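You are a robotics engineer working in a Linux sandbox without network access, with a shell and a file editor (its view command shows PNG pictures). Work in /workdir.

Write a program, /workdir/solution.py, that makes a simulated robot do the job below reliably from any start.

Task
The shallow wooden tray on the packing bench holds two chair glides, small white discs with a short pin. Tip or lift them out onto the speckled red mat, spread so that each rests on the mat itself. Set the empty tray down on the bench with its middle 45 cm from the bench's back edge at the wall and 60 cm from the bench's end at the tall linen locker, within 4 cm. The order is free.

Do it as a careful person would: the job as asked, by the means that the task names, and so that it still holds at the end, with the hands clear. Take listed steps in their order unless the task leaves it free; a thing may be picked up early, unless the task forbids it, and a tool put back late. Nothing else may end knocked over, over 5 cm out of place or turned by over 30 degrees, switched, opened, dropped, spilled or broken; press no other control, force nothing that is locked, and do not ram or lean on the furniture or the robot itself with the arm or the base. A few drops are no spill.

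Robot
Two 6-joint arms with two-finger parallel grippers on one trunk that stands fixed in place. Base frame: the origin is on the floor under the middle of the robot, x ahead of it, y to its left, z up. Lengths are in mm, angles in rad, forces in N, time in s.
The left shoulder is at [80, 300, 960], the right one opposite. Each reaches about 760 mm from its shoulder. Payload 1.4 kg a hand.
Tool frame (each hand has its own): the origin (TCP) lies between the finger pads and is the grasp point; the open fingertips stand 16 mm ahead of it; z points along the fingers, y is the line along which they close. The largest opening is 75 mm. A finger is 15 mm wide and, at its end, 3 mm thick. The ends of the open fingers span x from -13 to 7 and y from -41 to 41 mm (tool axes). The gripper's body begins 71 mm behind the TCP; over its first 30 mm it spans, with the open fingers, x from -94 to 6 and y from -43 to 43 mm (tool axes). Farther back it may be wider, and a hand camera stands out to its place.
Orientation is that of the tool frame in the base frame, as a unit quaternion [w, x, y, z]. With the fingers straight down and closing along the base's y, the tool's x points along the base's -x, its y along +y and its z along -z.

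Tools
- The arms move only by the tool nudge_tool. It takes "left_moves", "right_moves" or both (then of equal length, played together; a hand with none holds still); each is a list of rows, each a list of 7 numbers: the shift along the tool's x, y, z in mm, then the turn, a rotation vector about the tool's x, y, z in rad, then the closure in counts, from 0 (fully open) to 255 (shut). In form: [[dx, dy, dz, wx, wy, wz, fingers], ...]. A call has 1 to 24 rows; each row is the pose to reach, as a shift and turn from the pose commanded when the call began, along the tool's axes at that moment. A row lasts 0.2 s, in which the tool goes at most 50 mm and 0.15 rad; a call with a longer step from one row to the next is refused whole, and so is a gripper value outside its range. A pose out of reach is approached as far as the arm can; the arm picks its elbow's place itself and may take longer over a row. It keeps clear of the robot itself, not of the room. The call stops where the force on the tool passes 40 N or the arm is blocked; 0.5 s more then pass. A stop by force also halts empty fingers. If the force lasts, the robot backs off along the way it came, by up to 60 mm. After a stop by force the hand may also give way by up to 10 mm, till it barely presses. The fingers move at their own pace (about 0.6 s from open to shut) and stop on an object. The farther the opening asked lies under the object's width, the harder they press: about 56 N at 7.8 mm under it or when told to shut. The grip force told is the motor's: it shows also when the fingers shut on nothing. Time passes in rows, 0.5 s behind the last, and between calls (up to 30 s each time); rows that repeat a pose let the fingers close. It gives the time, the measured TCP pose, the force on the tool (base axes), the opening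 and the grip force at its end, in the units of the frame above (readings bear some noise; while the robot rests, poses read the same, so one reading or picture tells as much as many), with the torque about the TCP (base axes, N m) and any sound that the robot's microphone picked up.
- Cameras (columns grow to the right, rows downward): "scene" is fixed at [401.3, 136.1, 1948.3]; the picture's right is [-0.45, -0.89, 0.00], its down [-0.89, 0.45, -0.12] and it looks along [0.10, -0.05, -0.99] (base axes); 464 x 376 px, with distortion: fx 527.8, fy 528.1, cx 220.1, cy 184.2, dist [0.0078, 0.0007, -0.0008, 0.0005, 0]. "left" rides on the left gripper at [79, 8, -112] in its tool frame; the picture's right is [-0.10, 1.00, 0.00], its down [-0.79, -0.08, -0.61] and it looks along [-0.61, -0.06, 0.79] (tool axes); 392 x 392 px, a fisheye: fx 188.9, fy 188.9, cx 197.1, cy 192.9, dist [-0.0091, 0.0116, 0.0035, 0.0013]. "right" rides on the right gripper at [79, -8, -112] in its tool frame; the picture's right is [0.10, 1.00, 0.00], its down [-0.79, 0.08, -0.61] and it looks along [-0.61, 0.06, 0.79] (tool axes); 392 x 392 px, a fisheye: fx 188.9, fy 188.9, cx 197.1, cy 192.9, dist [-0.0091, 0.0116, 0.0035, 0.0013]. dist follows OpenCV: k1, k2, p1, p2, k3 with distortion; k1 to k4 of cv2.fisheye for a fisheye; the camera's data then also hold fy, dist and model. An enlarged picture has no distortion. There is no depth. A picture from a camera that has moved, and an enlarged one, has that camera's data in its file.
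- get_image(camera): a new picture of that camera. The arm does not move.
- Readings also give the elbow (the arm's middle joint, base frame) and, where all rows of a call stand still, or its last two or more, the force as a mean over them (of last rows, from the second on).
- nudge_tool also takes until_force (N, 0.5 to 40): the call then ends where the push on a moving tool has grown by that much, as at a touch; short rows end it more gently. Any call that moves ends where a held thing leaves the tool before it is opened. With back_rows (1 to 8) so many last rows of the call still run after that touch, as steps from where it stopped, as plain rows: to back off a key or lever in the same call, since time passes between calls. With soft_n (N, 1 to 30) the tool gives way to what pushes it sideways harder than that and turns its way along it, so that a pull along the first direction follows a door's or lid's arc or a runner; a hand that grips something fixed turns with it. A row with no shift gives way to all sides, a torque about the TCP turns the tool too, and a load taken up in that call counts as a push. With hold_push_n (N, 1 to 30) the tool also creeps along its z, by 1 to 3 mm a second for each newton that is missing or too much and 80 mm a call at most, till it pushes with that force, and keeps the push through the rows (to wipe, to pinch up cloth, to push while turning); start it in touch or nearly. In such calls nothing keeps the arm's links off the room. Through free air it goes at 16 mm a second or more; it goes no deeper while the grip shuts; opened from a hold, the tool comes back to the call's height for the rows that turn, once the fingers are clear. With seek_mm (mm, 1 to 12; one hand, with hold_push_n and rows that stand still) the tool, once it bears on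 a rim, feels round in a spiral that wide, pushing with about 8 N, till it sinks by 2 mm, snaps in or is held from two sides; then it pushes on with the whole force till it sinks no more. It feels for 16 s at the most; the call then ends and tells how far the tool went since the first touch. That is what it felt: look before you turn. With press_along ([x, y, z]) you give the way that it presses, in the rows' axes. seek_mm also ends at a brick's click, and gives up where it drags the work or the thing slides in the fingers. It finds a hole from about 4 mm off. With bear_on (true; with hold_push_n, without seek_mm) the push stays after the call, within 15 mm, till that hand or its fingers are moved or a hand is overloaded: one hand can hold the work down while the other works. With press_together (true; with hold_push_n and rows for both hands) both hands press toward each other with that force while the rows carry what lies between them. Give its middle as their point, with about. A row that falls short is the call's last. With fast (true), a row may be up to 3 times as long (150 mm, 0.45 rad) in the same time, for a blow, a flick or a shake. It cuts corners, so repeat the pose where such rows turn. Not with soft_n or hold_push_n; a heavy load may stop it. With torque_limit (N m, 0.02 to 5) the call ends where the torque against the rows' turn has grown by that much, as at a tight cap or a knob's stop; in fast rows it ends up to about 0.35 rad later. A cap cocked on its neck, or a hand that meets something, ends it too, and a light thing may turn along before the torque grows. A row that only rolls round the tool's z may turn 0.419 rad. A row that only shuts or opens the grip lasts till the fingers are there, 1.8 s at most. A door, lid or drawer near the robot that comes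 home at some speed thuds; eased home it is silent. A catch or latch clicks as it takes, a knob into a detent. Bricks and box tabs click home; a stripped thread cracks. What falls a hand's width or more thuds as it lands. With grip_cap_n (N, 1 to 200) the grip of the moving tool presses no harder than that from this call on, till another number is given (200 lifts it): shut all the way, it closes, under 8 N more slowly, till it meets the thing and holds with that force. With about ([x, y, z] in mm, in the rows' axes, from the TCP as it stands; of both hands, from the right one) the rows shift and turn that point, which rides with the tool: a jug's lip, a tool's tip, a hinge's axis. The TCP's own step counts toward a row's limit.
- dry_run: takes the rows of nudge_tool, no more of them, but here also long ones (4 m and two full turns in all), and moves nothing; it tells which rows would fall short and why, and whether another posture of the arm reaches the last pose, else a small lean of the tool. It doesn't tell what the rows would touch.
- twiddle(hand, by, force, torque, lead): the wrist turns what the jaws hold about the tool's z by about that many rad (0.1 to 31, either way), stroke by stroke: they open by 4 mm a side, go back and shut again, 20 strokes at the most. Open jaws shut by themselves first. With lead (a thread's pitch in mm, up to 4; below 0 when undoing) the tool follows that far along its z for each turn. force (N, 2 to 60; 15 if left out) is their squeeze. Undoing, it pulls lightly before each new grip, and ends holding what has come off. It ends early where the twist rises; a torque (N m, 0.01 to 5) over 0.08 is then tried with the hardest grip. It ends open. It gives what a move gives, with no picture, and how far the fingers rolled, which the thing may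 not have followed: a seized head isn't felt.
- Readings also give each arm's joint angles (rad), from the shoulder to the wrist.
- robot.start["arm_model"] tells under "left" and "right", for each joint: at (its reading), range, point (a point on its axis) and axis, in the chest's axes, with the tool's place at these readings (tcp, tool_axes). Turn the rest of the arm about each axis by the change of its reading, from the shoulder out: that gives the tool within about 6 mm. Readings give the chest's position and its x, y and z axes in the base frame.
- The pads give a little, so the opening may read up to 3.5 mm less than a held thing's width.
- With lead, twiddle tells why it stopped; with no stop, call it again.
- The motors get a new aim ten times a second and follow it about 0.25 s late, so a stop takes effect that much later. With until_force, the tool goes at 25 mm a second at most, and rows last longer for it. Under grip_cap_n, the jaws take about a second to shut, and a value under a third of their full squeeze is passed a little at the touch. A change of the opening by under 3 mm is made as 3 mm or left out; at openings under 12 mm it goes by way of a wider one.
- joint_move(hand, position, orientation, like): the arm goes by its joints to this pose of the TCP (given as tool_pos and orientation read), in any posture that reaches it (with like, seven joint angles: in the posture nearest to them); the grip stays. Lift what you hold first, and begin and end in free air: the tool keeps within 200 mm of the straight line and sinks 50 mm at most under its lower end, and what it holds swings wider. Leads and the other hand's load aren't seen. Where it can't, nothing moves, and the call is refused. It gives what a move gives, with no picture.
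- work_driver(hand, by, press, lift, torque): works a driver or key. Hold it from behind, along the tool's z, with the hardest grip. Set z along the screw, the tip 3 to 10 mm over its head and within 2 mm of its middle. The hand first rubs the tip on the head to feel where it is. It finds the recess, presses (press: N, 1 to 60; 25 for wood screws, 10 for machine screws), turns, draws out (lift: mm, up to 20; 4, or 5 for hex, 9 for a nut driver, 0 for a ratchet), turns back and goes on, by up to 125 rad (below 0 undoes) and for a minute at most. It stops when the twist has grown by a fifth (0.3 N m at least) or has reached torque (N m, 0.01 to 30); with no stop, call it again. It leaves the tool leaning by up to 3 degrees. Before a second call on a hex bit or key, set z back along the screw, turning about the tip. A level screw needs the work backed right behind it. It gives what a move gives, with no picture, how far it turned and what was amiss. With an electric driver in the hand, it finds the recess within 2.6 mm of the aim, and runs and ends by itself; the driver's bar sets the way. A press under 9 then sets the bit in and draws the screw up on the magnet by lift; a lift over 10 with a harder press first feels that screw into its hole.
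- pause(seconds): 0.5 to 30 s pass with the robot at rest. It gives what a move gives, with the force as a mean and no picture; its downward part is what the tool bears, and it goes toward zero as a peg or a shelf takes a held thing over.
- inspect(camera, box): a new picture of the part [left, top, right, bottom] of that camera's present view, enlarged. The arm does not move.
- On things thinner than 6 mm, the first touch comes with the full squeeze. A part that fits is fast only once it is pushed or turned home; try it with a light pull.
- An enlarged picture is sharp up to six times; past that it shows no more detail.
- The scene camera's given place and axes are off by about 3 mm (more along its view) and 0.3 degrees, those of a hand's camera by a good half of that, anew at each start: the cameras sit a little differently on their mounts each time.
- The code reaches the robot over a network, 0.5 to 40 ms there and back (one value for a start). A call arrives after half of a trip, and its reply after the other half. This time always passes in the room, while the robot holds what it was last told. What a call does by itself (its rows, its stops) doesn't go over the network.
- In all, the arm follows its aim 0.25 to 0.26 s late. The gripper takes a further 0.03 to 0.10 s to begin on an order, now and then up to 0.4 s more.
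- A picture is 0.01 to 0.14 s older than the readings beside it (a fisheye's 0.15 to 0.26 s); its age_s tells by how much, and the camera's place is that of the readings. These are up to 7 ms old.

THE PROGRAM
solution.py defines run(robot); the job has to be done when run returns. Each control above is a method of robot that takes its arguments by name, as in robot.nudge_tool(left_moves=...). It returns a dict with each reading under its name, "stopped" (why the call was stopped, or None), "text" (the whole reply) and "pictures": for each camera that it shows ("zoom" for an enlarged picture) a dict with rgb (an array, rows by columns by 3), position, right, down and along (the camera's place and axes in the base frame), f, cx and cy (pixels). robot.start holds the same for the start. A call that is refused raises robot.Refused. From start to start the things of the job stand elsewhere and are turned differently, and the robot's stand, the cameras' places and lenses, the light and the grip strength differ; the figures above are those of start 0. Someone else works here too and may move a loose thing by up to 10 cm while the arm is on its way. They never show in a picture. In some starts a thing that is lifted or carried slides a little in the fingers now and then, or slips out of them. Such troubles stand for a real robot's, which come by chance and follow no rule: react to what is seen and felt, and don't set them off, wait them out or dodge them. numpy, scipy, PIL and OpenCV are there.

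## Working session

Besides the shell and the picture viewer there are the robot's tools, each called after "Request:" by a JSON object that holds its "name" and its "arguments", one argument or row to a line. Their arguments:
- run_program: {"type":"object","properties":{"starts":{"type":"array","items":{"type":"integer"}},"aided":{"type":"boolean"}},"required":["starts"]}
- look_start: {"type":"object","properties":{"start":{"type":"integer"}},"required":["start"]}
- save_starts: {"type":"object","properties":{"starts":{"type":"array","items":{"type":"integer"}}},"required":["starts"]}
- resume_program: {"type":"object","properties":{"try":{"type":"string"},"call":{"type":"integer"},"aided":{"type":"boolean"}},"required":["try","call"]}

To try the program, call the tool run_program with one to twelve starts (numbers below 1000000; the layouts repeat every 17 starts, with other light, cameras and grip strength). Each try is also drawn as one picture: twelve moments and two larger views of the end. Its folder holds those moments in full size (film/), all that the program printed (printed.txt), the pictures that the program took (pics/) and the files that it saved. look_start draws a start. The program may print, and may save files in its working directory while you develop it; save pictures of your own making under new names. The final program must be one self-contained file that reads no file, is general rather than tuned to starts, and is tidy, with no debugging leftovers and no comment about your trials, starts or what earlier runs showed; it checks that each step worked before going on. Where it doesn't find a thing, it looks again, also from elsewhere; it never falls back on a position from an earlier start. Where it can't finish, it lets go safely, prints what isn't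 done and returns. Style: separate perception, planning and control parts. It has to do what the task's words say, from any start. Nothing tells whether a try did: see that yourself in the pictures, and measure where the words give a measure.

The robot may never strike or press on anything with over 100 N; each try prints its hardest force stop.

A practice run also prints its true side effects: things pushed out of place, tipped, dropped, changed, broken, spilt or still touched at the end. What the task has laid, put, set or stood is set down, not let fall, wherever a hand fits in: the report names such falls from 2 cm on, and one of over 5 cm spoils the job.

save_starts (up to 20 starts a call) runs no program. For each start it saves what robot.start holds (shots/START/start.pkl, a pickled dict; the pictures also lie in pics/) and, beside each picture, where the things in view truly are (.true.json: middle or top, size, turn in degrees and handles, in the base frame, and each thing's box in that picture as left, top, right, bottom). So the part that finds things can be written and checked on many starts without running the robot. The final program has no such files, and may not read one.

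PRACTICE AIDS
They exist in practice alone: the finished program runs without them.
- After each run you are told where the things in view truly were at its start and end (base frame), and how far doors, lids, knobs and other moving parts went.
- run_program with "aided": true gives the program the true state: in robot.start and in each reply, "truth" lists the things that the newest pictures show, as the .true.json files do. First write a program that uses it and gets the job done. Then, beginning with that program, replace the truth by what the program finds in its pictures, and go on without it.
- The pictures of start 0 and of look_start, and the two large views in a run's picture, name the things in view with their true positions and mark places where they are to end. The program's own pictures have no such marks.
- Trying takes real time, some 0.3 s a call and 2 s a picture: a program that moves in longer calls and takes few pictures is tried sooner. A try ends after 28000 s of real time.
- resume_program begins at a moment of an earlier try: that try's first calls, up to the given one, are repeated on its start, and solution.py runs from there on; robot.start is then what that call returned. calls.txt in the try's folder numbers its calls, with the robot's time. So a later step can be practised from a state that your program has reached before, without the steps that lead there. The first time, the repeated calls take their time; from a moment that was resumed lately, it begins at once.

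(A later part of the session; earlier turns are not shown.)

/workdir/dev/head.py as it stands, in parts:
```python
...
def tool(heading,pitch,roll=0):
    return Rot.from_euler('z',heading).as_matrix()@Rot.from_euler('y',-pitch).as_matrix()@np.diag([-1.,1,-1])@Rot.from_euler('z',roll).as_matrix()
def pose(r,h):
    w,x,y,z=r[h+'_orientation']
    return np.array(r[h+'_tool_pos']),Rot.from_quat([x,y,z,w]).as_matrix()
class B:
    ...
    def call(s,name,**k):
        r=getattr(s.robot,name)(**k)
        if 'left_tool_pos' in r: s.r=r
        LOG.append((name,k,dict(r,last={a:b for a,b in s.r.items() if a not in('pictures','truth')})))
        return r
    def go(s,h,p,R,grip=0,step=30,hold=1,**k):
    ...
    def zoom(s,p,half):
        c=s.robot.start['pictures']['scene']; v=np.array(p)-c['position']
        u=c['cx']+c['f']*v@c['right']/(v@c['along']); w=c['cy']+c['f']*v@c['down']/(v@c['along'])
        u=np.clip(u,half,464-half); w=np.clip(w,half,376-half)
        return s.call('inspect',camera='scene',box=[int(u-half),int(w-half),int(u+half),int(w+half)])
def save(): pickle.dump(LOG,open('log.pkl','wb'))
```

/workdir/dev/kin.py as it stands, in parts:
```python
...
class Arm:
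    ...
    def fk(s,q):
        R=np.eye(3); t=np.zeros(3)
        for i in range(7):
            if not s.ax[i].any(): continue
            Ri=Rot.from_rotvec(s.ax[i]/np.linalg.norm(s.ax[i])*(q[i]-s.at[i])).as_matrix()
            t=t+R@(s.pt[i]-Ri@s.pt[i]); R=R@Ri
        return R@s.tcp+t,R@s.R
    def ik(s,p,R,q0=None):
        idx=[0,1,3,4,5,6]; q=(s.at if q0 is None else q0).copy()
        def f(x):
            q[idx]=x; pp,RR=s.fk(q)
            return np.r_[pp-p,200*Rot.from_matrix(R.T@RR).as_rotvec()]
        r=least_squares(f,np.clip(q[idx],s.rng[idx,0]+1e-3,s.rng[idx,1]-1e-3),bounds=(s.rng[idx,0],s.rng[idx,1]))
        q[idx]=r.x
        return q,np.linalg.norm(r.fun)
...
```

View /workdir/view/a.png

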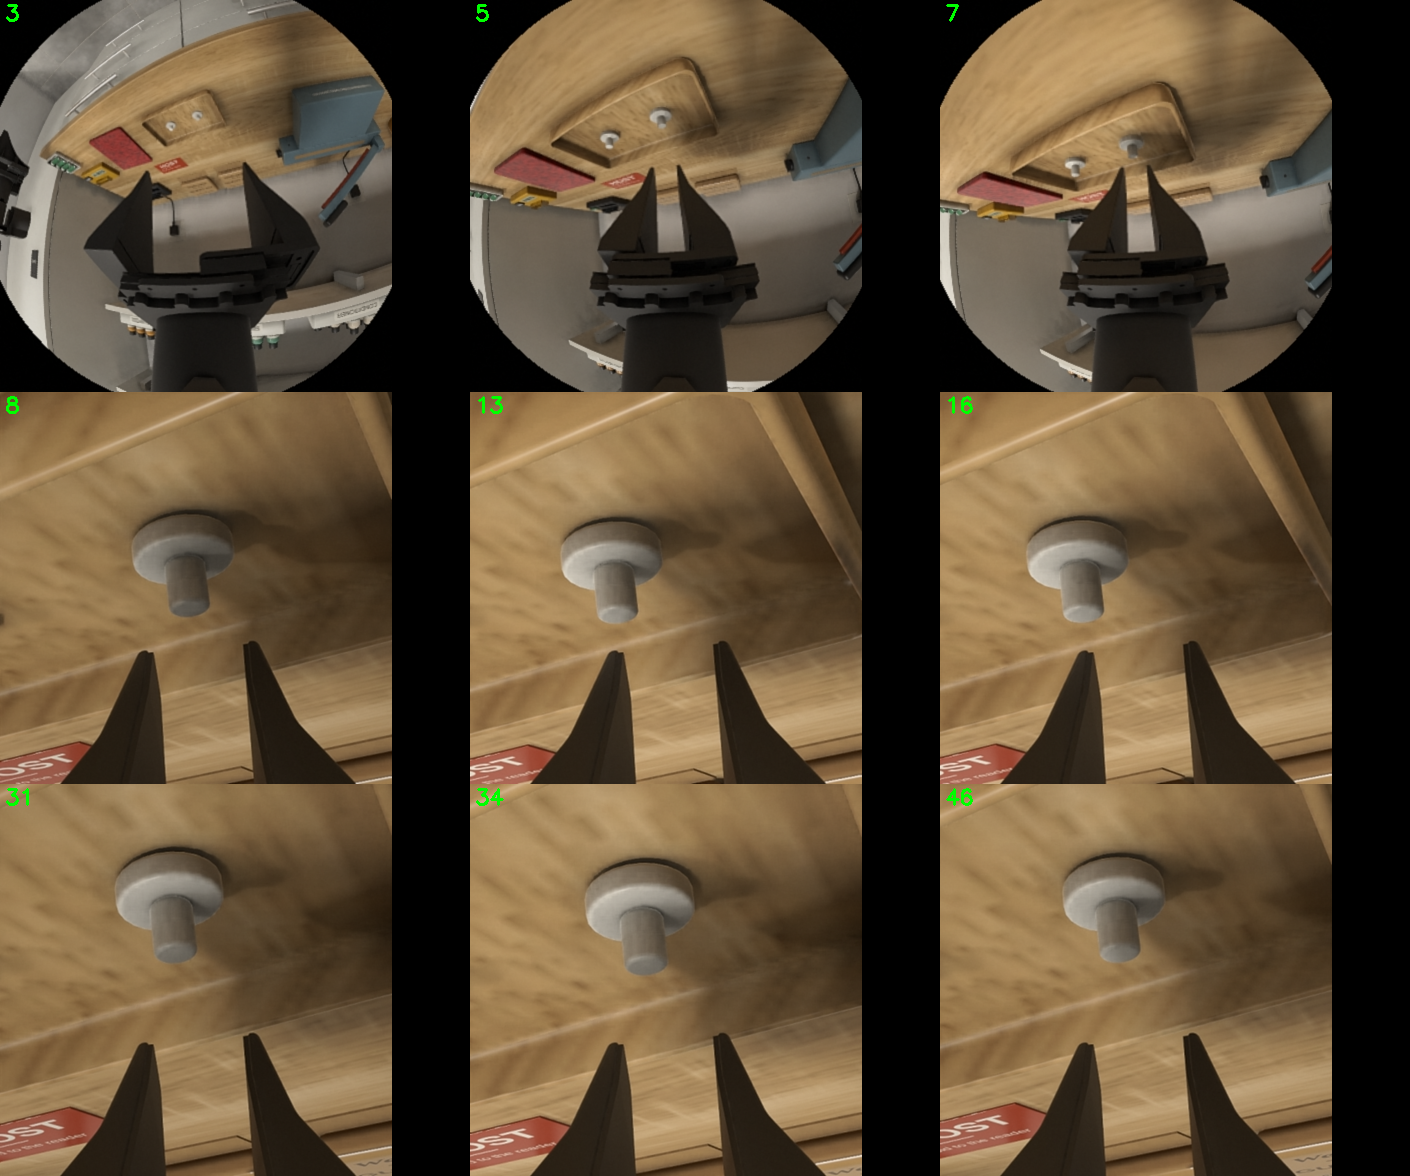

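```bash
cd /workdir; cat dev/head.py > solution.py; sed -n '3,24p' dev/kin.py | grep -v '^def tool' | head -21 >> solution.py; cat >> solution.py <<'EOF'
def run(robot):
    b=B(robot); rng=np.random.default_rng(1); rec=[]
    for h,sg in (('left',1),('right',-1)):
        A=Arm(robot.start['arm_model'][h],np.array(robot.start['chest position']))
        P=np.array([450,sg*250,1000.]); R=tool(0,0.4)
        x,y,z,w=Rot.from_matrix(R).as_quat()
        r=b.call('joint_move',hand=h,position=list(map(float,P)),orientation=[float(v) for v in (w,x,y,z)]); print(r['text'][:300])
        qc,_=A.ik(P,R); cmd=(P,R)
        def goq(q,hold=1):
            nonlocal qc,cmd
            n=int(max(1,np.ceil(abs(q-qc).max()/0.06),np.ceil(np.linalg.norm(A.fk(q)[0]-cmd[0])/25))); rows=[]
            for i in range(n):
                p,R=A.fk(qc+(q-qc)*(i+1)/n)
                rows.append([*map(float,cmd[1].T@(p-cmd[0])),*map(float,Rot.from_matrix(cmd[1].T@R).as_rotvec()),100])
            r=b.call('nudge_tool',**{h+'_moves':rows+[rows[-1]]*hold})
            qr=np.array(r[h+'_joint angles']); pr,Rr=pose(r,h); pf,Rf=A.fk(qr)
            rec.append((h,q.copy(),q-qc,qr,pr,pr-pf,r[h+'_wrist_force'],'short' in r['text']))
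            qc=q.copy(); cmd=(p,R)
        for rad,th,az in ((630,48,-0.3),(540,38,-0.2)):
            q0,e=A.ik(np.array([60+rad*np.cos(az),sg*(300+rad*np.sin(az)),950]),tool(sg*az,np.radians(th)))
            goq(q0)
            for k in range(14):
                goq(q0+rng.uniform(-1,1,7)*[.03,.04,0,.06,.05,.05,.05])
            goq(q0-np.array([.04,.05,0,-.05,.05,.05,.05]))
            for d in [1]*10+[-1]*12:
                goq(qc+d*np.array([.003,.005,0,-.005,.005,.005,.005]),hold=0)
        q0,e=A.ik(np.array([380,sg*300,980]),tool(0,0.2)); goq(q0)
    pickle.dump(rec,open('rec.pkl','wb'))
EOF
sed -n 28,55p solution.py
```

```text
        u=c['cx']+c['f']*v@c['right']/(v@c['along']); w=c['cy']+c['f']*v@c['down']/(v@c['along'])
        u=np.clip(u,half,464-half); w=np.clip(w,half,376-half)
        return s.call('inspect',camera='scene',box=[int(u-half),int(w-half),int(u+half),int(w+half)])
def save(): pickle.dump(LOG,open('log.pkl','wb'))
from scipy.optimize import least_squares
class Arm:
    def __init__(s,m,chest):
        s.at=np.array(m['at']); s.rng=np.array(m['range']); s.pt=np.array(m['point'])+chest
        s.ax=np.array(m['axis']); s.tcp=np.array(m['tcp'])+chest; s.R=np.array(m['tool_axes']).T
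    def fk(s,q):
        R=np.eye(3); t=np.zeros(3)
        for i in range(7):
            if not s.ax[i].any(): continue
            Ri=Rot.from_rotvec(s.ax[i]/np.linalg.norm(s.ax[i])*(q[i]-s.at[i])).as_matrix()
            t=t+R@(s.pt[i]-Ri@s.pt[i]); R=R@Ri
        return R@s.tcp+t,R@s.R
    def ik(s,p,R,q0=None):
        idx=[0,1,3,4,5,6]; q=(s.at if q0 is None else q0).copy()
        def f(x):
            q[idx]=x; pp,RR=s.fk(q)
            return np.r_[pp-p,200*Rot.from_matrix(R.T@RR).as_rotvec()]
        r=least_squares(f,np.clip(q[idx],s.rng[idx,0]+1e-3,s.rng[idx,1]-1e-3),bounds=(s.rng[idx,0],s.rng[idx,1]))
        q[idx]=r.x
        return q,np.linalg.norm(r.fun)
    R0=np.diag([-1.,1,-1])
def run(robot):
    b=B(robot); rng=np.random.default_rng(1); rec=[]
    for h,sg in (('left',1),('right',-1)):
```

Request:
{"name": "run_program", "arguments": {
  "starts": [4,11]
}}

```text
start 4: the program ran to its end; ended at 149 s after 156 calls; force stops 0; side effects: none; picture: runs/006_start4/film.png
truly, at the start (base frame, mm): chair glide middle [650.0, 59.0, 871.0], turned 90.0 degrees; scouring pad middle [613.0, -122.0, 865.0], turned -177.0 degrees; chair glide middle [650.0, -1.0, 871.0], turned 90.0 degrees; capsule dish middle [650.0, 29.0, 869.0], turned 90.0 degrees; packing bench top [620.0, 100.0, 860.0], turned -90.0 degrees; rechargeable battery middle [563.0, -331.0, 871.0], turned -90.0 degrees; rechargeable battery middle [582.0, -331.0, 871.0], turned -90.0 degrees; battery tray middle [590.0, -331.0, 867.0], turned -90.0 degrees; rechargeable battery middle [601.0, -331.0, 871.0], turned -90.0 degrees; rechargeable battery middle [620.0, -331.0, 871.0], turned -90.0 degrees; battery test key middle [685.0, -326.0, 880.0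], slid to -0.0 (shut 0.0, open 2.0); battery tester middle [703.0, -291.0, 874.0], turned -90.0 degrees; refill beaker middle [610.0, 550.0, 900.0], turned -90.0 degrees; tablet drawer middle [705.0, 320.0, 727.0], slid to 0.0 (shut 0.0, open 330.0); soap drawer middle [705.0, -140.0, 727.0], slid to -0.0 (shut 0.0, open 330.0); bag sealer middle [772.0, 370.0, 902.0], turned -90.0 degrees
truly, at the end (base frame, mm): chair glide middle [650.0, 59.0, 871.0], turned 90.0 degrees; scouring pad middle [613.0, -122.0, 865.0], turned -177.0 degrees; chair glide middle [650.0, -1.0, 871.0], turned 90.0 degrees; capsule dish middle [650.0, 29.0, 869.0], turned 90.0 degrees; packing bench top [620.0, 100.0, 860.0], turned -90.0 degrees; rechargeable battery middle [563.0, -331.0, 871.0], turned -90.0 degrees; rechargeable battery middle [582.0, -331.0, 871.0], turned -90.0 degrees; battery tray middle [590.0, -331.0, 867.0], turned -90.0 degrees; rechargeable battery middle [601.0, -331.0, 871.0], turned -90.0 degrees; rechargeable battery middle [620.0, -331.0, 871.0], turned -90.0 degrees; battery test key middle [685.0, -326.0, 880.0], slid to -0.0 (shut 0.0, open 2.0); battery tester middle [703.0, -291.0, 874.0], turned -90.0 degrees; refill beaker middle [610.0, 550.0, 900.0], turned -90.0 degrees; tablet drawer middle [705.0, 320.0, 727.0], slid to 0.0 (shut 0.0, open 330.0); bag sealer middle [772.0, 370.0, 902.0], turned -90.0 degrees; soap drawer middle [705.0, -140.0, 727.0], slid to -0.0 (shut 0.0, open 330.0)
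truly, parts that move: battery test key slides from 0 (shut) to 2 (open) mm: -0 at the start, -0 to -0 on the way, -0 at the end; tablet drawer slides from 0 (shut) to 330 (open) mm: 0 at the start, 0 to 0 on the way, 0 at the end; soap drawer slides from 0 (shut) to 330 (open) mm: -0 at the start, -0 to -0 on the way, -0 at the end; seal time dial turns from 0 (shut) to 200 (open) degrees: 0 at the start, 0 to 0 on the way, 0 at the end; sealer arm turns from -32 (shut) to 0 (open) degrees: -32 at the start, -32 to -32 on the way, -32 at the end; charge key slides from 0 (shut) to 2 (open) mm: -0 at the start, -0 to -0 on the way, -0 at the end
clock: 0.9
left_tool_pos: [449.3, 249.4, 999.9]
left_orientation: [0.199, 0.002, 0.98, -0.004]
left_wrist_force: [-5.8, 2.2, -2.8]
left_torque: [-0.05, -0.07, -0.13]
left_width: 74.9
left_grip_force: 0.1
left_joint angles: [0.134, 0.262, 0.0, 1.456, 1.025, 1.616, 0.12]
left_elbow: [148.0, 288.1, 121
clock: 75.2
left_tool_pos: [382.6, 298.6, 978.7]
left_orientation: [0.099, 0.006, 0.995, -0.002]
left_wrist_force: [4.5, -0.8, 1.2]
left_torque: [-0.02, 0.0, -0.04]
left_width: 46.1
left_grip_force: 0.0
left_joint angles: [0.003, 0.176, 0.0, 1.623, 1.145, 1.566, -0.01]
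left_elbow: [126.2, 299.9, 122

start 11: the program ran to its end; ended at 149 s after 156 calls; force stops 0; side effects: none; picture: runs/006_start11/film.png
truly, at the start (base frame, mm): chair glide middle [600.0, 153.0, 871.0], turned 90.0 degrees; scouring pad middle [616.0, -45.0, 865.0], turned -29.0 degrees; chair glide middle [600.0, 93.0, 871.0], turned 90.0 degrees; capsule dish middle [600.0, 123.0, 869.0], turned 90.0 degrees; packing bench top [570.0, 100.0, 860.0], turned -90.0 degrees; rechargeable battery middle [513.0, -237.0, 871.0], turned -90.0 degrees; rechargeable battery middle [532.0, -237.0, 871.0], turned -90.0 degrees; battery tray middle [540.0, -237.0, 867.0], turned -90.0 degrees; rechargeable battery middle [551.0, -237.0, 871.0], turned -90.0 degrees; rechargeable battery middle [570.0, -237.0, 871.0], turned -90.0 degrees; battery test key middle [635.0, -232.0, 880.0], slid to -0.0 (shut 0.0, open 2.0); battery tester middle [653.0, -197.0, 874.0], turned -90.0 degrees; soap drawer middle [655.0, -140.0, 727.0], slid to -0.0 (shut 0.0, open 330.0); refill beaker middle [560.0, 550.0, 900.0], turned -90.0 degrees
truly, at the end (base frame, mm): chair glide middle [600.0, 153.0, 871.0], turned 90.0 degrees; scouring pad middle [616.0, -45.0, 865.0], turned -29.0 degrees; chair glide middle [600.0, 93.0, 871.0], turned 90.0 degrees; capsule dish middle [600.0, 123.0, 869.0], turned 90.0 degrees; packing bench top [570.0, 100.0, 860.0], turned -90.0 degrees; rechargeable battery middle [513.0, -237.0, 871.0], turned -90.0 degrees; rechargeable battery middle [532.0, -237.0, 871.0], turned -90.0 degrees; battery tray middle [540.0, -237.0, 867.0], turned -90.0 degrees; rechargeable battery middle [551.0, -237.0, 871.0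], turned -90.0 degrees; rechargeable battery middle [570.0, -237.0, 871.0], turned -90.0 degrees; battery test key middle [635.0, -232.0, 880.0], slid to -0.0 (shut 0.0, open 2.0); battery tester middle [653.0, -197.0, 874.0], turned -90.0 degrees; refill beaker middle [560.0, 550.0, 900.0], turned -90.0 degrees; bag sealer middle [722.0, 370.0, 902.0], turned -90.0 degrees; tablet drawer middle [655.0, 320.0, 727.0], slid to 0.0 (shut 0.0, open 330.0); soap drawer middle [655.0, -140.0, 727.0], slid to -0.0 (shut 0.0, open 330.0)
truly, parts that move: battery test key slides from 0 (shut) to 2 (open) mm: -0 at the start, -0 to -0 on the way, -0 at the end; soap drawer slides from 0 (shut) to 330 (open) mm: -0 at the start, -0 to -0 on the way, -0 at the end; tablet drawer slides from 0 (shut) to 330 (open) mm: 0 at the start, 0 to 0 on the way, 0 at the end; seal time dial turns from 0 (shut) to 200 (open) degrees: 0 at the start, 0 to 0 on the way, 0 at the end; sealer arm turns from -32 (shut) to 0 (open) degrees: -32 at the start, -32 to -32 on the way, -32 at the end
clock: 1.3
left_tool_pos: [448.0, 249.9, 1001.5]
left_orientation: [0.199, 0.005, 0.98, -0.002]
left_wrist_force: [-7.0, 1.1, -4.3]
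left_torque: [-0.01, -0.05, -0.06]
left_width: 75.0
left_grip_force: 0.1
left_joint angles: [0.136, 0.257, 0.0, 1.456, 1.03, 1.618, 0.117]
left_elbow: [146.0, 288.0, 12
clock: 76.0
left_tool_pos: [383.9, 297.7, 979.7]
left_orientation: [0.099, 0.002, 0.995, -0.001]
left_wrist_force: [4.6, -0.6, 1.7]
left_torque: [-0.01, -0.06, -0.02]
left_width: 46.1
left_grip_force: 0.1
left_joint angles: [0.005, 0.18, 0.0, 1.614, 1.148, 1.569, 0.002]
left_elbow: [127.0, 299.9, 12
```

```bash
cd /workdir; python3 -c "
import pickle,numpy as np,cv2
np.set_printoptions(precision=1,suppress=True,linewidth=200)
I=[0,1,3,4,5,6]
rec=pickle.load(open('runs/006_start4/rec.pkl','rb'))
for h,q,dq,qr,pr,e,F,s in rec[:39]:
    print(h[0],'dq',np.round(dq[I]*1000).astype(int),'lead',np.round((q-qr)[I]*1000).astype(int),'J3',round(q[3],2),'fkerr',e,'S' if s else '')
for run in ['4','11']:
  rec=pickle.load(open(f'runs/006_start{run}/rec.pkl','rb'))
  for h in ('left','right'):
    for a,b in ((0,38),(38,76)):
      R=[r for r in rec if r[0]==h][a:b]
      dq=np.array([r[2][I] for r in R]); l=np.array([(r[1]-r[3])[I] for r in R])*1000
      print(run,h,' | '.join('%5.1f±%3.1f %5.1f±%3.1f'%(l[dq[:,j]>.025,j].mean(),l[dq[:,j]>.025,j].std(),l[dq[:,j]<-.025,j].mean(),l[dq[:,j]<-.025,j].std()) for j in range(6)))
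"

```

```text
l dq [ 164  651 -648 -444  -53 -125] lead [  3  11  -4 -13  -5  -7] J3 0.8 fkerr [ 0.2  0.4 -0.5] 
l dq [  1  36  54 -19  -8  33] lead [ 4 12  8 -4 -6  7] J3 0.86 fkerr [0.2 0.3 0.2] 
l dq [ -6 -32 -23  23  -9  -4] lead [  2 -18   2  -9  -1   5] J3 0.83 fkerr [-0.5 -0.4  0.2] 
l dq [ -6  -8 -42 -33  -7  -4] lead [ -3 -16  -8  -2  -6   1] J3 0.79 fkerr [0.2 0.3 0.4] 
l dq [ -1   3  67  52  28 -47] lead [-4 -7  5 -2  4 -5] J3 0.86 fkerr [-0.  -0.1 -0.2] 
l dq [  -7   39 -101  -10   24   34] lead [ -3  20 -15   5   7   8] J3 0.76 fkerr [ 0.3  0.3 -0.5] 
l dq [ 45 -74  41 -56 -14  24] lead [  2 -15  -3  -5  -5   2] J3 0.8 fkerr [-0.  -0.2 -0.4] 
l dq [-19  18   6  45  11 -70] lead [-5  3 -1  7  3 -5] J3 0.8 fkerr [0.1 0.8 0.7] 
l dq [ 14  34 -38  29 -56  -7] lead [  3  26 -27  15  -6  -5] J3 0.77 fkerr [ 0.1 -0.1  0.1] 
l dq [  2  14  34 -53 -18  56] lead [  2  14   3 -10  -7  10] J3 0.8 fkerr [-0.5  0.2 -0.1] 
l dq [ -8  -2 -31  37  80  32] lead [-1 10 -5 -1  4  9] J3 0.77 fkerr [-0.2 -0.4  0.8] 
l dq [-34 -28  25  -5 -78 -29] lead [ -4 -14  -5   7  -6  -4] J3 0.79 fkerr [-0.2  0.6 -0.6] 
l dq [ 46  28  29 -34  74 -46] lead [ 4  8  3  0  8 -8] J3 0.82 fkerr [-0.4 -0.5  0.3] 
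l dq [ -5 -61 -60  13 -45  48] lead [  1 -12 -18   1  -7   5] J3 0.76 fkerr [-0.2 -0.1  0.4] 
l dq [-39  27  12   5 -21  -6] lead [ 0 15 -8  5 -1  1] J3 0.77 fkerr [-0.1  0.   0.5] 
l dq [-21 -42  79 -42 -11 -63] lead [ -2 -21   9 -12  -3 -10] J3 0.85 fkerr [-0.3 -0.   0.3] 
l dq [ 3  5 -5  5  5  5] lead [ -1 -13  -8   3   1  -7] J3 0.85 fkerr [-0.   0.5  0.2] 
l dq [ 3  5 -5  5  5  5] lead [ 1 -8 -3 -4  4 -2] J3 0.84 fkerr [-0.2 -0.2  0.7] 
l dq [ 3  5 -5  5  5  5] lead [ 2 -3 -8  3  4  3] J3 0.84 fkerr [-0.1  0.   0.7] 
l dq [ 3  5 -5  5  5  5] lead [ 3  2 -4 -3  5  5] J3 0.83 fkerr [-0.   0.1  0.2] 
l dq [ 3  5 -5  5  5  5] lead [ 4  7 -9  2  8 10] J3 0.83 fkerr [0.  0.2 0.3] 
l dq [ 3  5 -5  5  5  5] lead [ 6  7  2 -7  8  6] J3 0.82 fkerr [-0.  -0.6  0.5] 
l dq [ 3  5 -5  5  5  5] lead [ 2 12 -2 -3  3  8] J3 0.82 fkerr [0.1 0.1 0.2] 
l dq [ 3  5 -5  5  5  5] lead [ 5 17 -7  2  8  6] J3 0.81 fkerr [-0.  -0.2  0.1] 
l dq [ 3  5 -5  5  5  5] lead [ 6 11 -3  0 11  5] J3 0.81 fkerr [-0.2  0.1  0.7] 
l dq [ 3  5 -5  5  5  5] lead [ 2 11 -1 -4  4 10] J3 0.8 fkerr [-0.1  0.5  0.5] 
l dq [-3 -5  5 -5 -5 -5] lead [ 1  6  4 -2  4  5] J3 0.81 fkerr [-0.1  0.2  0.6] 
l dq [-3 -5  5 -5 -5 -5] lead [ 0  1 -5  7 -3  0] J3 0.81 fkerr [-0.4 -0.4  0.1] 
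l dq [-3 -5  5 -5 -5 -5] lead [-2 -4  0 -3 -6 -5] J3 0.82 fkerr [ 0.1 -0.2  0.7] 
l dq [-3 -5  5 -5 -5 -5] lead [-3 -9  5 -5 -4 -6] J3 0.82 fkerr [-0.1 -0.2  0.4] 
l dq [-3 -5  5 -5 -5 -5] lead [ -6 -12   7  -5  -9  -4] J3 0.83 fkerr [-0.2  0.6 -0.9] 
l dq [-3 -5  5 -5 -5 -5] lead [ -4 -14  -1   1  -4  -9] J3 0.83 fkerr [0.1 0.3 0.2] 
l dq [-3 -5  5 -5 -5 -5] lead [ -5 -15   1  -3  -5  -9] J3 0.84 fkerr [ 0.3  0.6 -0.3] 
l dq [-3 -5  5 -5 -5 -5] lead [ -5 -18   2  -8  -8  -9] J3 0.84 fkerr [ 0.7  0.5 -0. ] 
l dq [-3 -5  5 -5 -5 -5] lead [ -4 -18  -1   1  -6 -10] J3 0.85 fkerr [-0.2  0.  -0.1] 
l dq [-3 -5  5 -5 -5 -5] lead [ -5 -21   4  -4  -6  -8] J3 0.85 fkerr [ 0.   0.1 -0.1] 
l dq [-3 -5  5 -5 -5 -5] lead [ -3 -16   0  -2  -2  -6] J3 0.86 fkerr [0.3 0.2 0.1] 
l dq [-3 -5  5 -5 -5 -5] lead [ -3 -21   5  -7  -6  -9] J3 0.86 fkerr [-0.2  0.2 -0.1] 
l dq [ -54 -232  353  113   60   60] lead [ -2 -14   1   7   7   5] J3 1.22 fkerr [-0.3 -0.2  0.2] 
4 left   3.1±0.9  -2.0±1.8 |  15.4±5.9 -15.9±3.1 |   4.2±4.2 -12.6±8.1 |   4.9±7.1  -7.1±4.8 |   5.4±1.7  -6.1±0.9 |   7.8±1.5  -6.4±2.1
4 left   2.8±0.9  -1.5±0.8 |  15.1±3.0 -14.1±1.1 |   3.0±3.6 -15.3±3.2 |   9.1±3.8  -3.0±1.4 |   8.2±2.7  -4.9±2.0 |   6.8±1.6  -6.4±2.1
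4 right   4.2±0.6  -2.8±1.1 |  15.1±4.4 -20.6±3.0 |   3.9±4.0  -6.4±13.3 |   9.6±3.2  -5.6±9.6 |   4.0±2.8  -4.7±2.3 |   4.9±2.6  -4.2±0.8
4 right   3.8±0.0  -4.6±1.6 |   9.9±1.6 -16.3±2.7 |   4.6±3.5  -7.7±6.1 |   7.5±3.9  -9.8±4.9 |   5.6±1.8  -6.9±2.1 |   4.4±3.6  -5.3±2.4
11 left   4.9±3.1  -4.0±0.8 |   4.2±4.1 -19.1±4.9 |   4.1±7.2   7.3±8.6 |   2.6±4.1  -7.3±3.8 |   3.7±4.3  -8.8±1.1 |   5.5±2.1  -4.2±2.1
11 left   0.5±1.3  -3.0±2.7 |  13.9±6.6 -12.3±1.1 |   7.6±8.8  -2.1±8.4 |   5.3±5.8  -6.7±3.2 |   2.2±1.1  -6.1±1.6 |   5.3±2.8  -3.6±0.9
11 right   2.5±2.5   0.2±2.6 |   4.9±8.2 -22.4±6.5 |  13.8±13.2   4.5±9.7 |  -4.9±3.6  -7.1±7.7 |   8.0±2.9  -5.1±2.9 |   5.6±2.4  -4.9±2.1
11 right   1.7±0.0  -3.4±1.3 |  11.6±2.7 -16.0±5.2 |   2.8±6.4 -10.9±8.4 |   7.2±5.7  -1.9±4.9 |   4.7±1.8  -5.3±1.7 |   4.3±1.4  -5.4±1.6
```

```bash
cd /workdir; cat dev/head.py > solution.py; cat >> solution.py <<'EOF'
def run(robot):
    b=B(robot)
    T=robot.start['truth']
    g=sorted([np.array(t['centre']) for t in T if t['name']=='chair glide'],key=lambda p:-p[1])
    def jm(h,P,R):
        x,y,z,w=Rot.from_matrix(R).as_quat()
        r=b.call('joint_move',hand=h,position=list(map(float,P)),orientation=[float(v) for v in (w,x,y,z)])
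        b.call('pause',seconds=0.5)
    for h,sg in (('left',1),('right',-1)):
        p,R=pose(b.r,h)
        if p[2]<950: b.go(h,[360,sg*300,990],tool(0,0.15))
        jm(h,[290,sg*330,1040],tool(0,0.2))
    b.call('get_image',camera='scene')
    mat=[np.array(t['centre']) for t in T if t['name']=='scouring pad'][0]
    b.zoom((g[0]+g[1])/2,55); b.zoom(mat,55)
    jm('right',[480,-170,1130],tool(0.3,np.radians(38)))
    b.call('get_image',camera='right')
    jm('right',[290,-330,1040],tool(0,0.2))
    jm('left',[480,150,1130],tool(-0.35,np.radians(38)))
    b.call('get_image',camera='left')
    G=g[1]; hd=np.arctan2(G[1]-300,G[0]-60)
    b.go('left',G+[-30,10,90],tool(hd,np.radians(43)),160)
    b.call('get_image',camera='left')
    b.go('left',G+[-10,5,55],tool(hd,np.radians(45)),160)
    b.call('get_image',camera='left')
    b.call('inspect',camera='left',box=[140,90,250,200])
    b.go('left',G+[-30,10,90],tool(hd,np.radians(43)),160)
    c=(g[0]+g[1])/2
    b.go('left',c+[-20,75,70],tool(0,np.radians(38)),100)
    b.call('get_image',camera='left')
    save()
EOF
```

```text
(no output)
```

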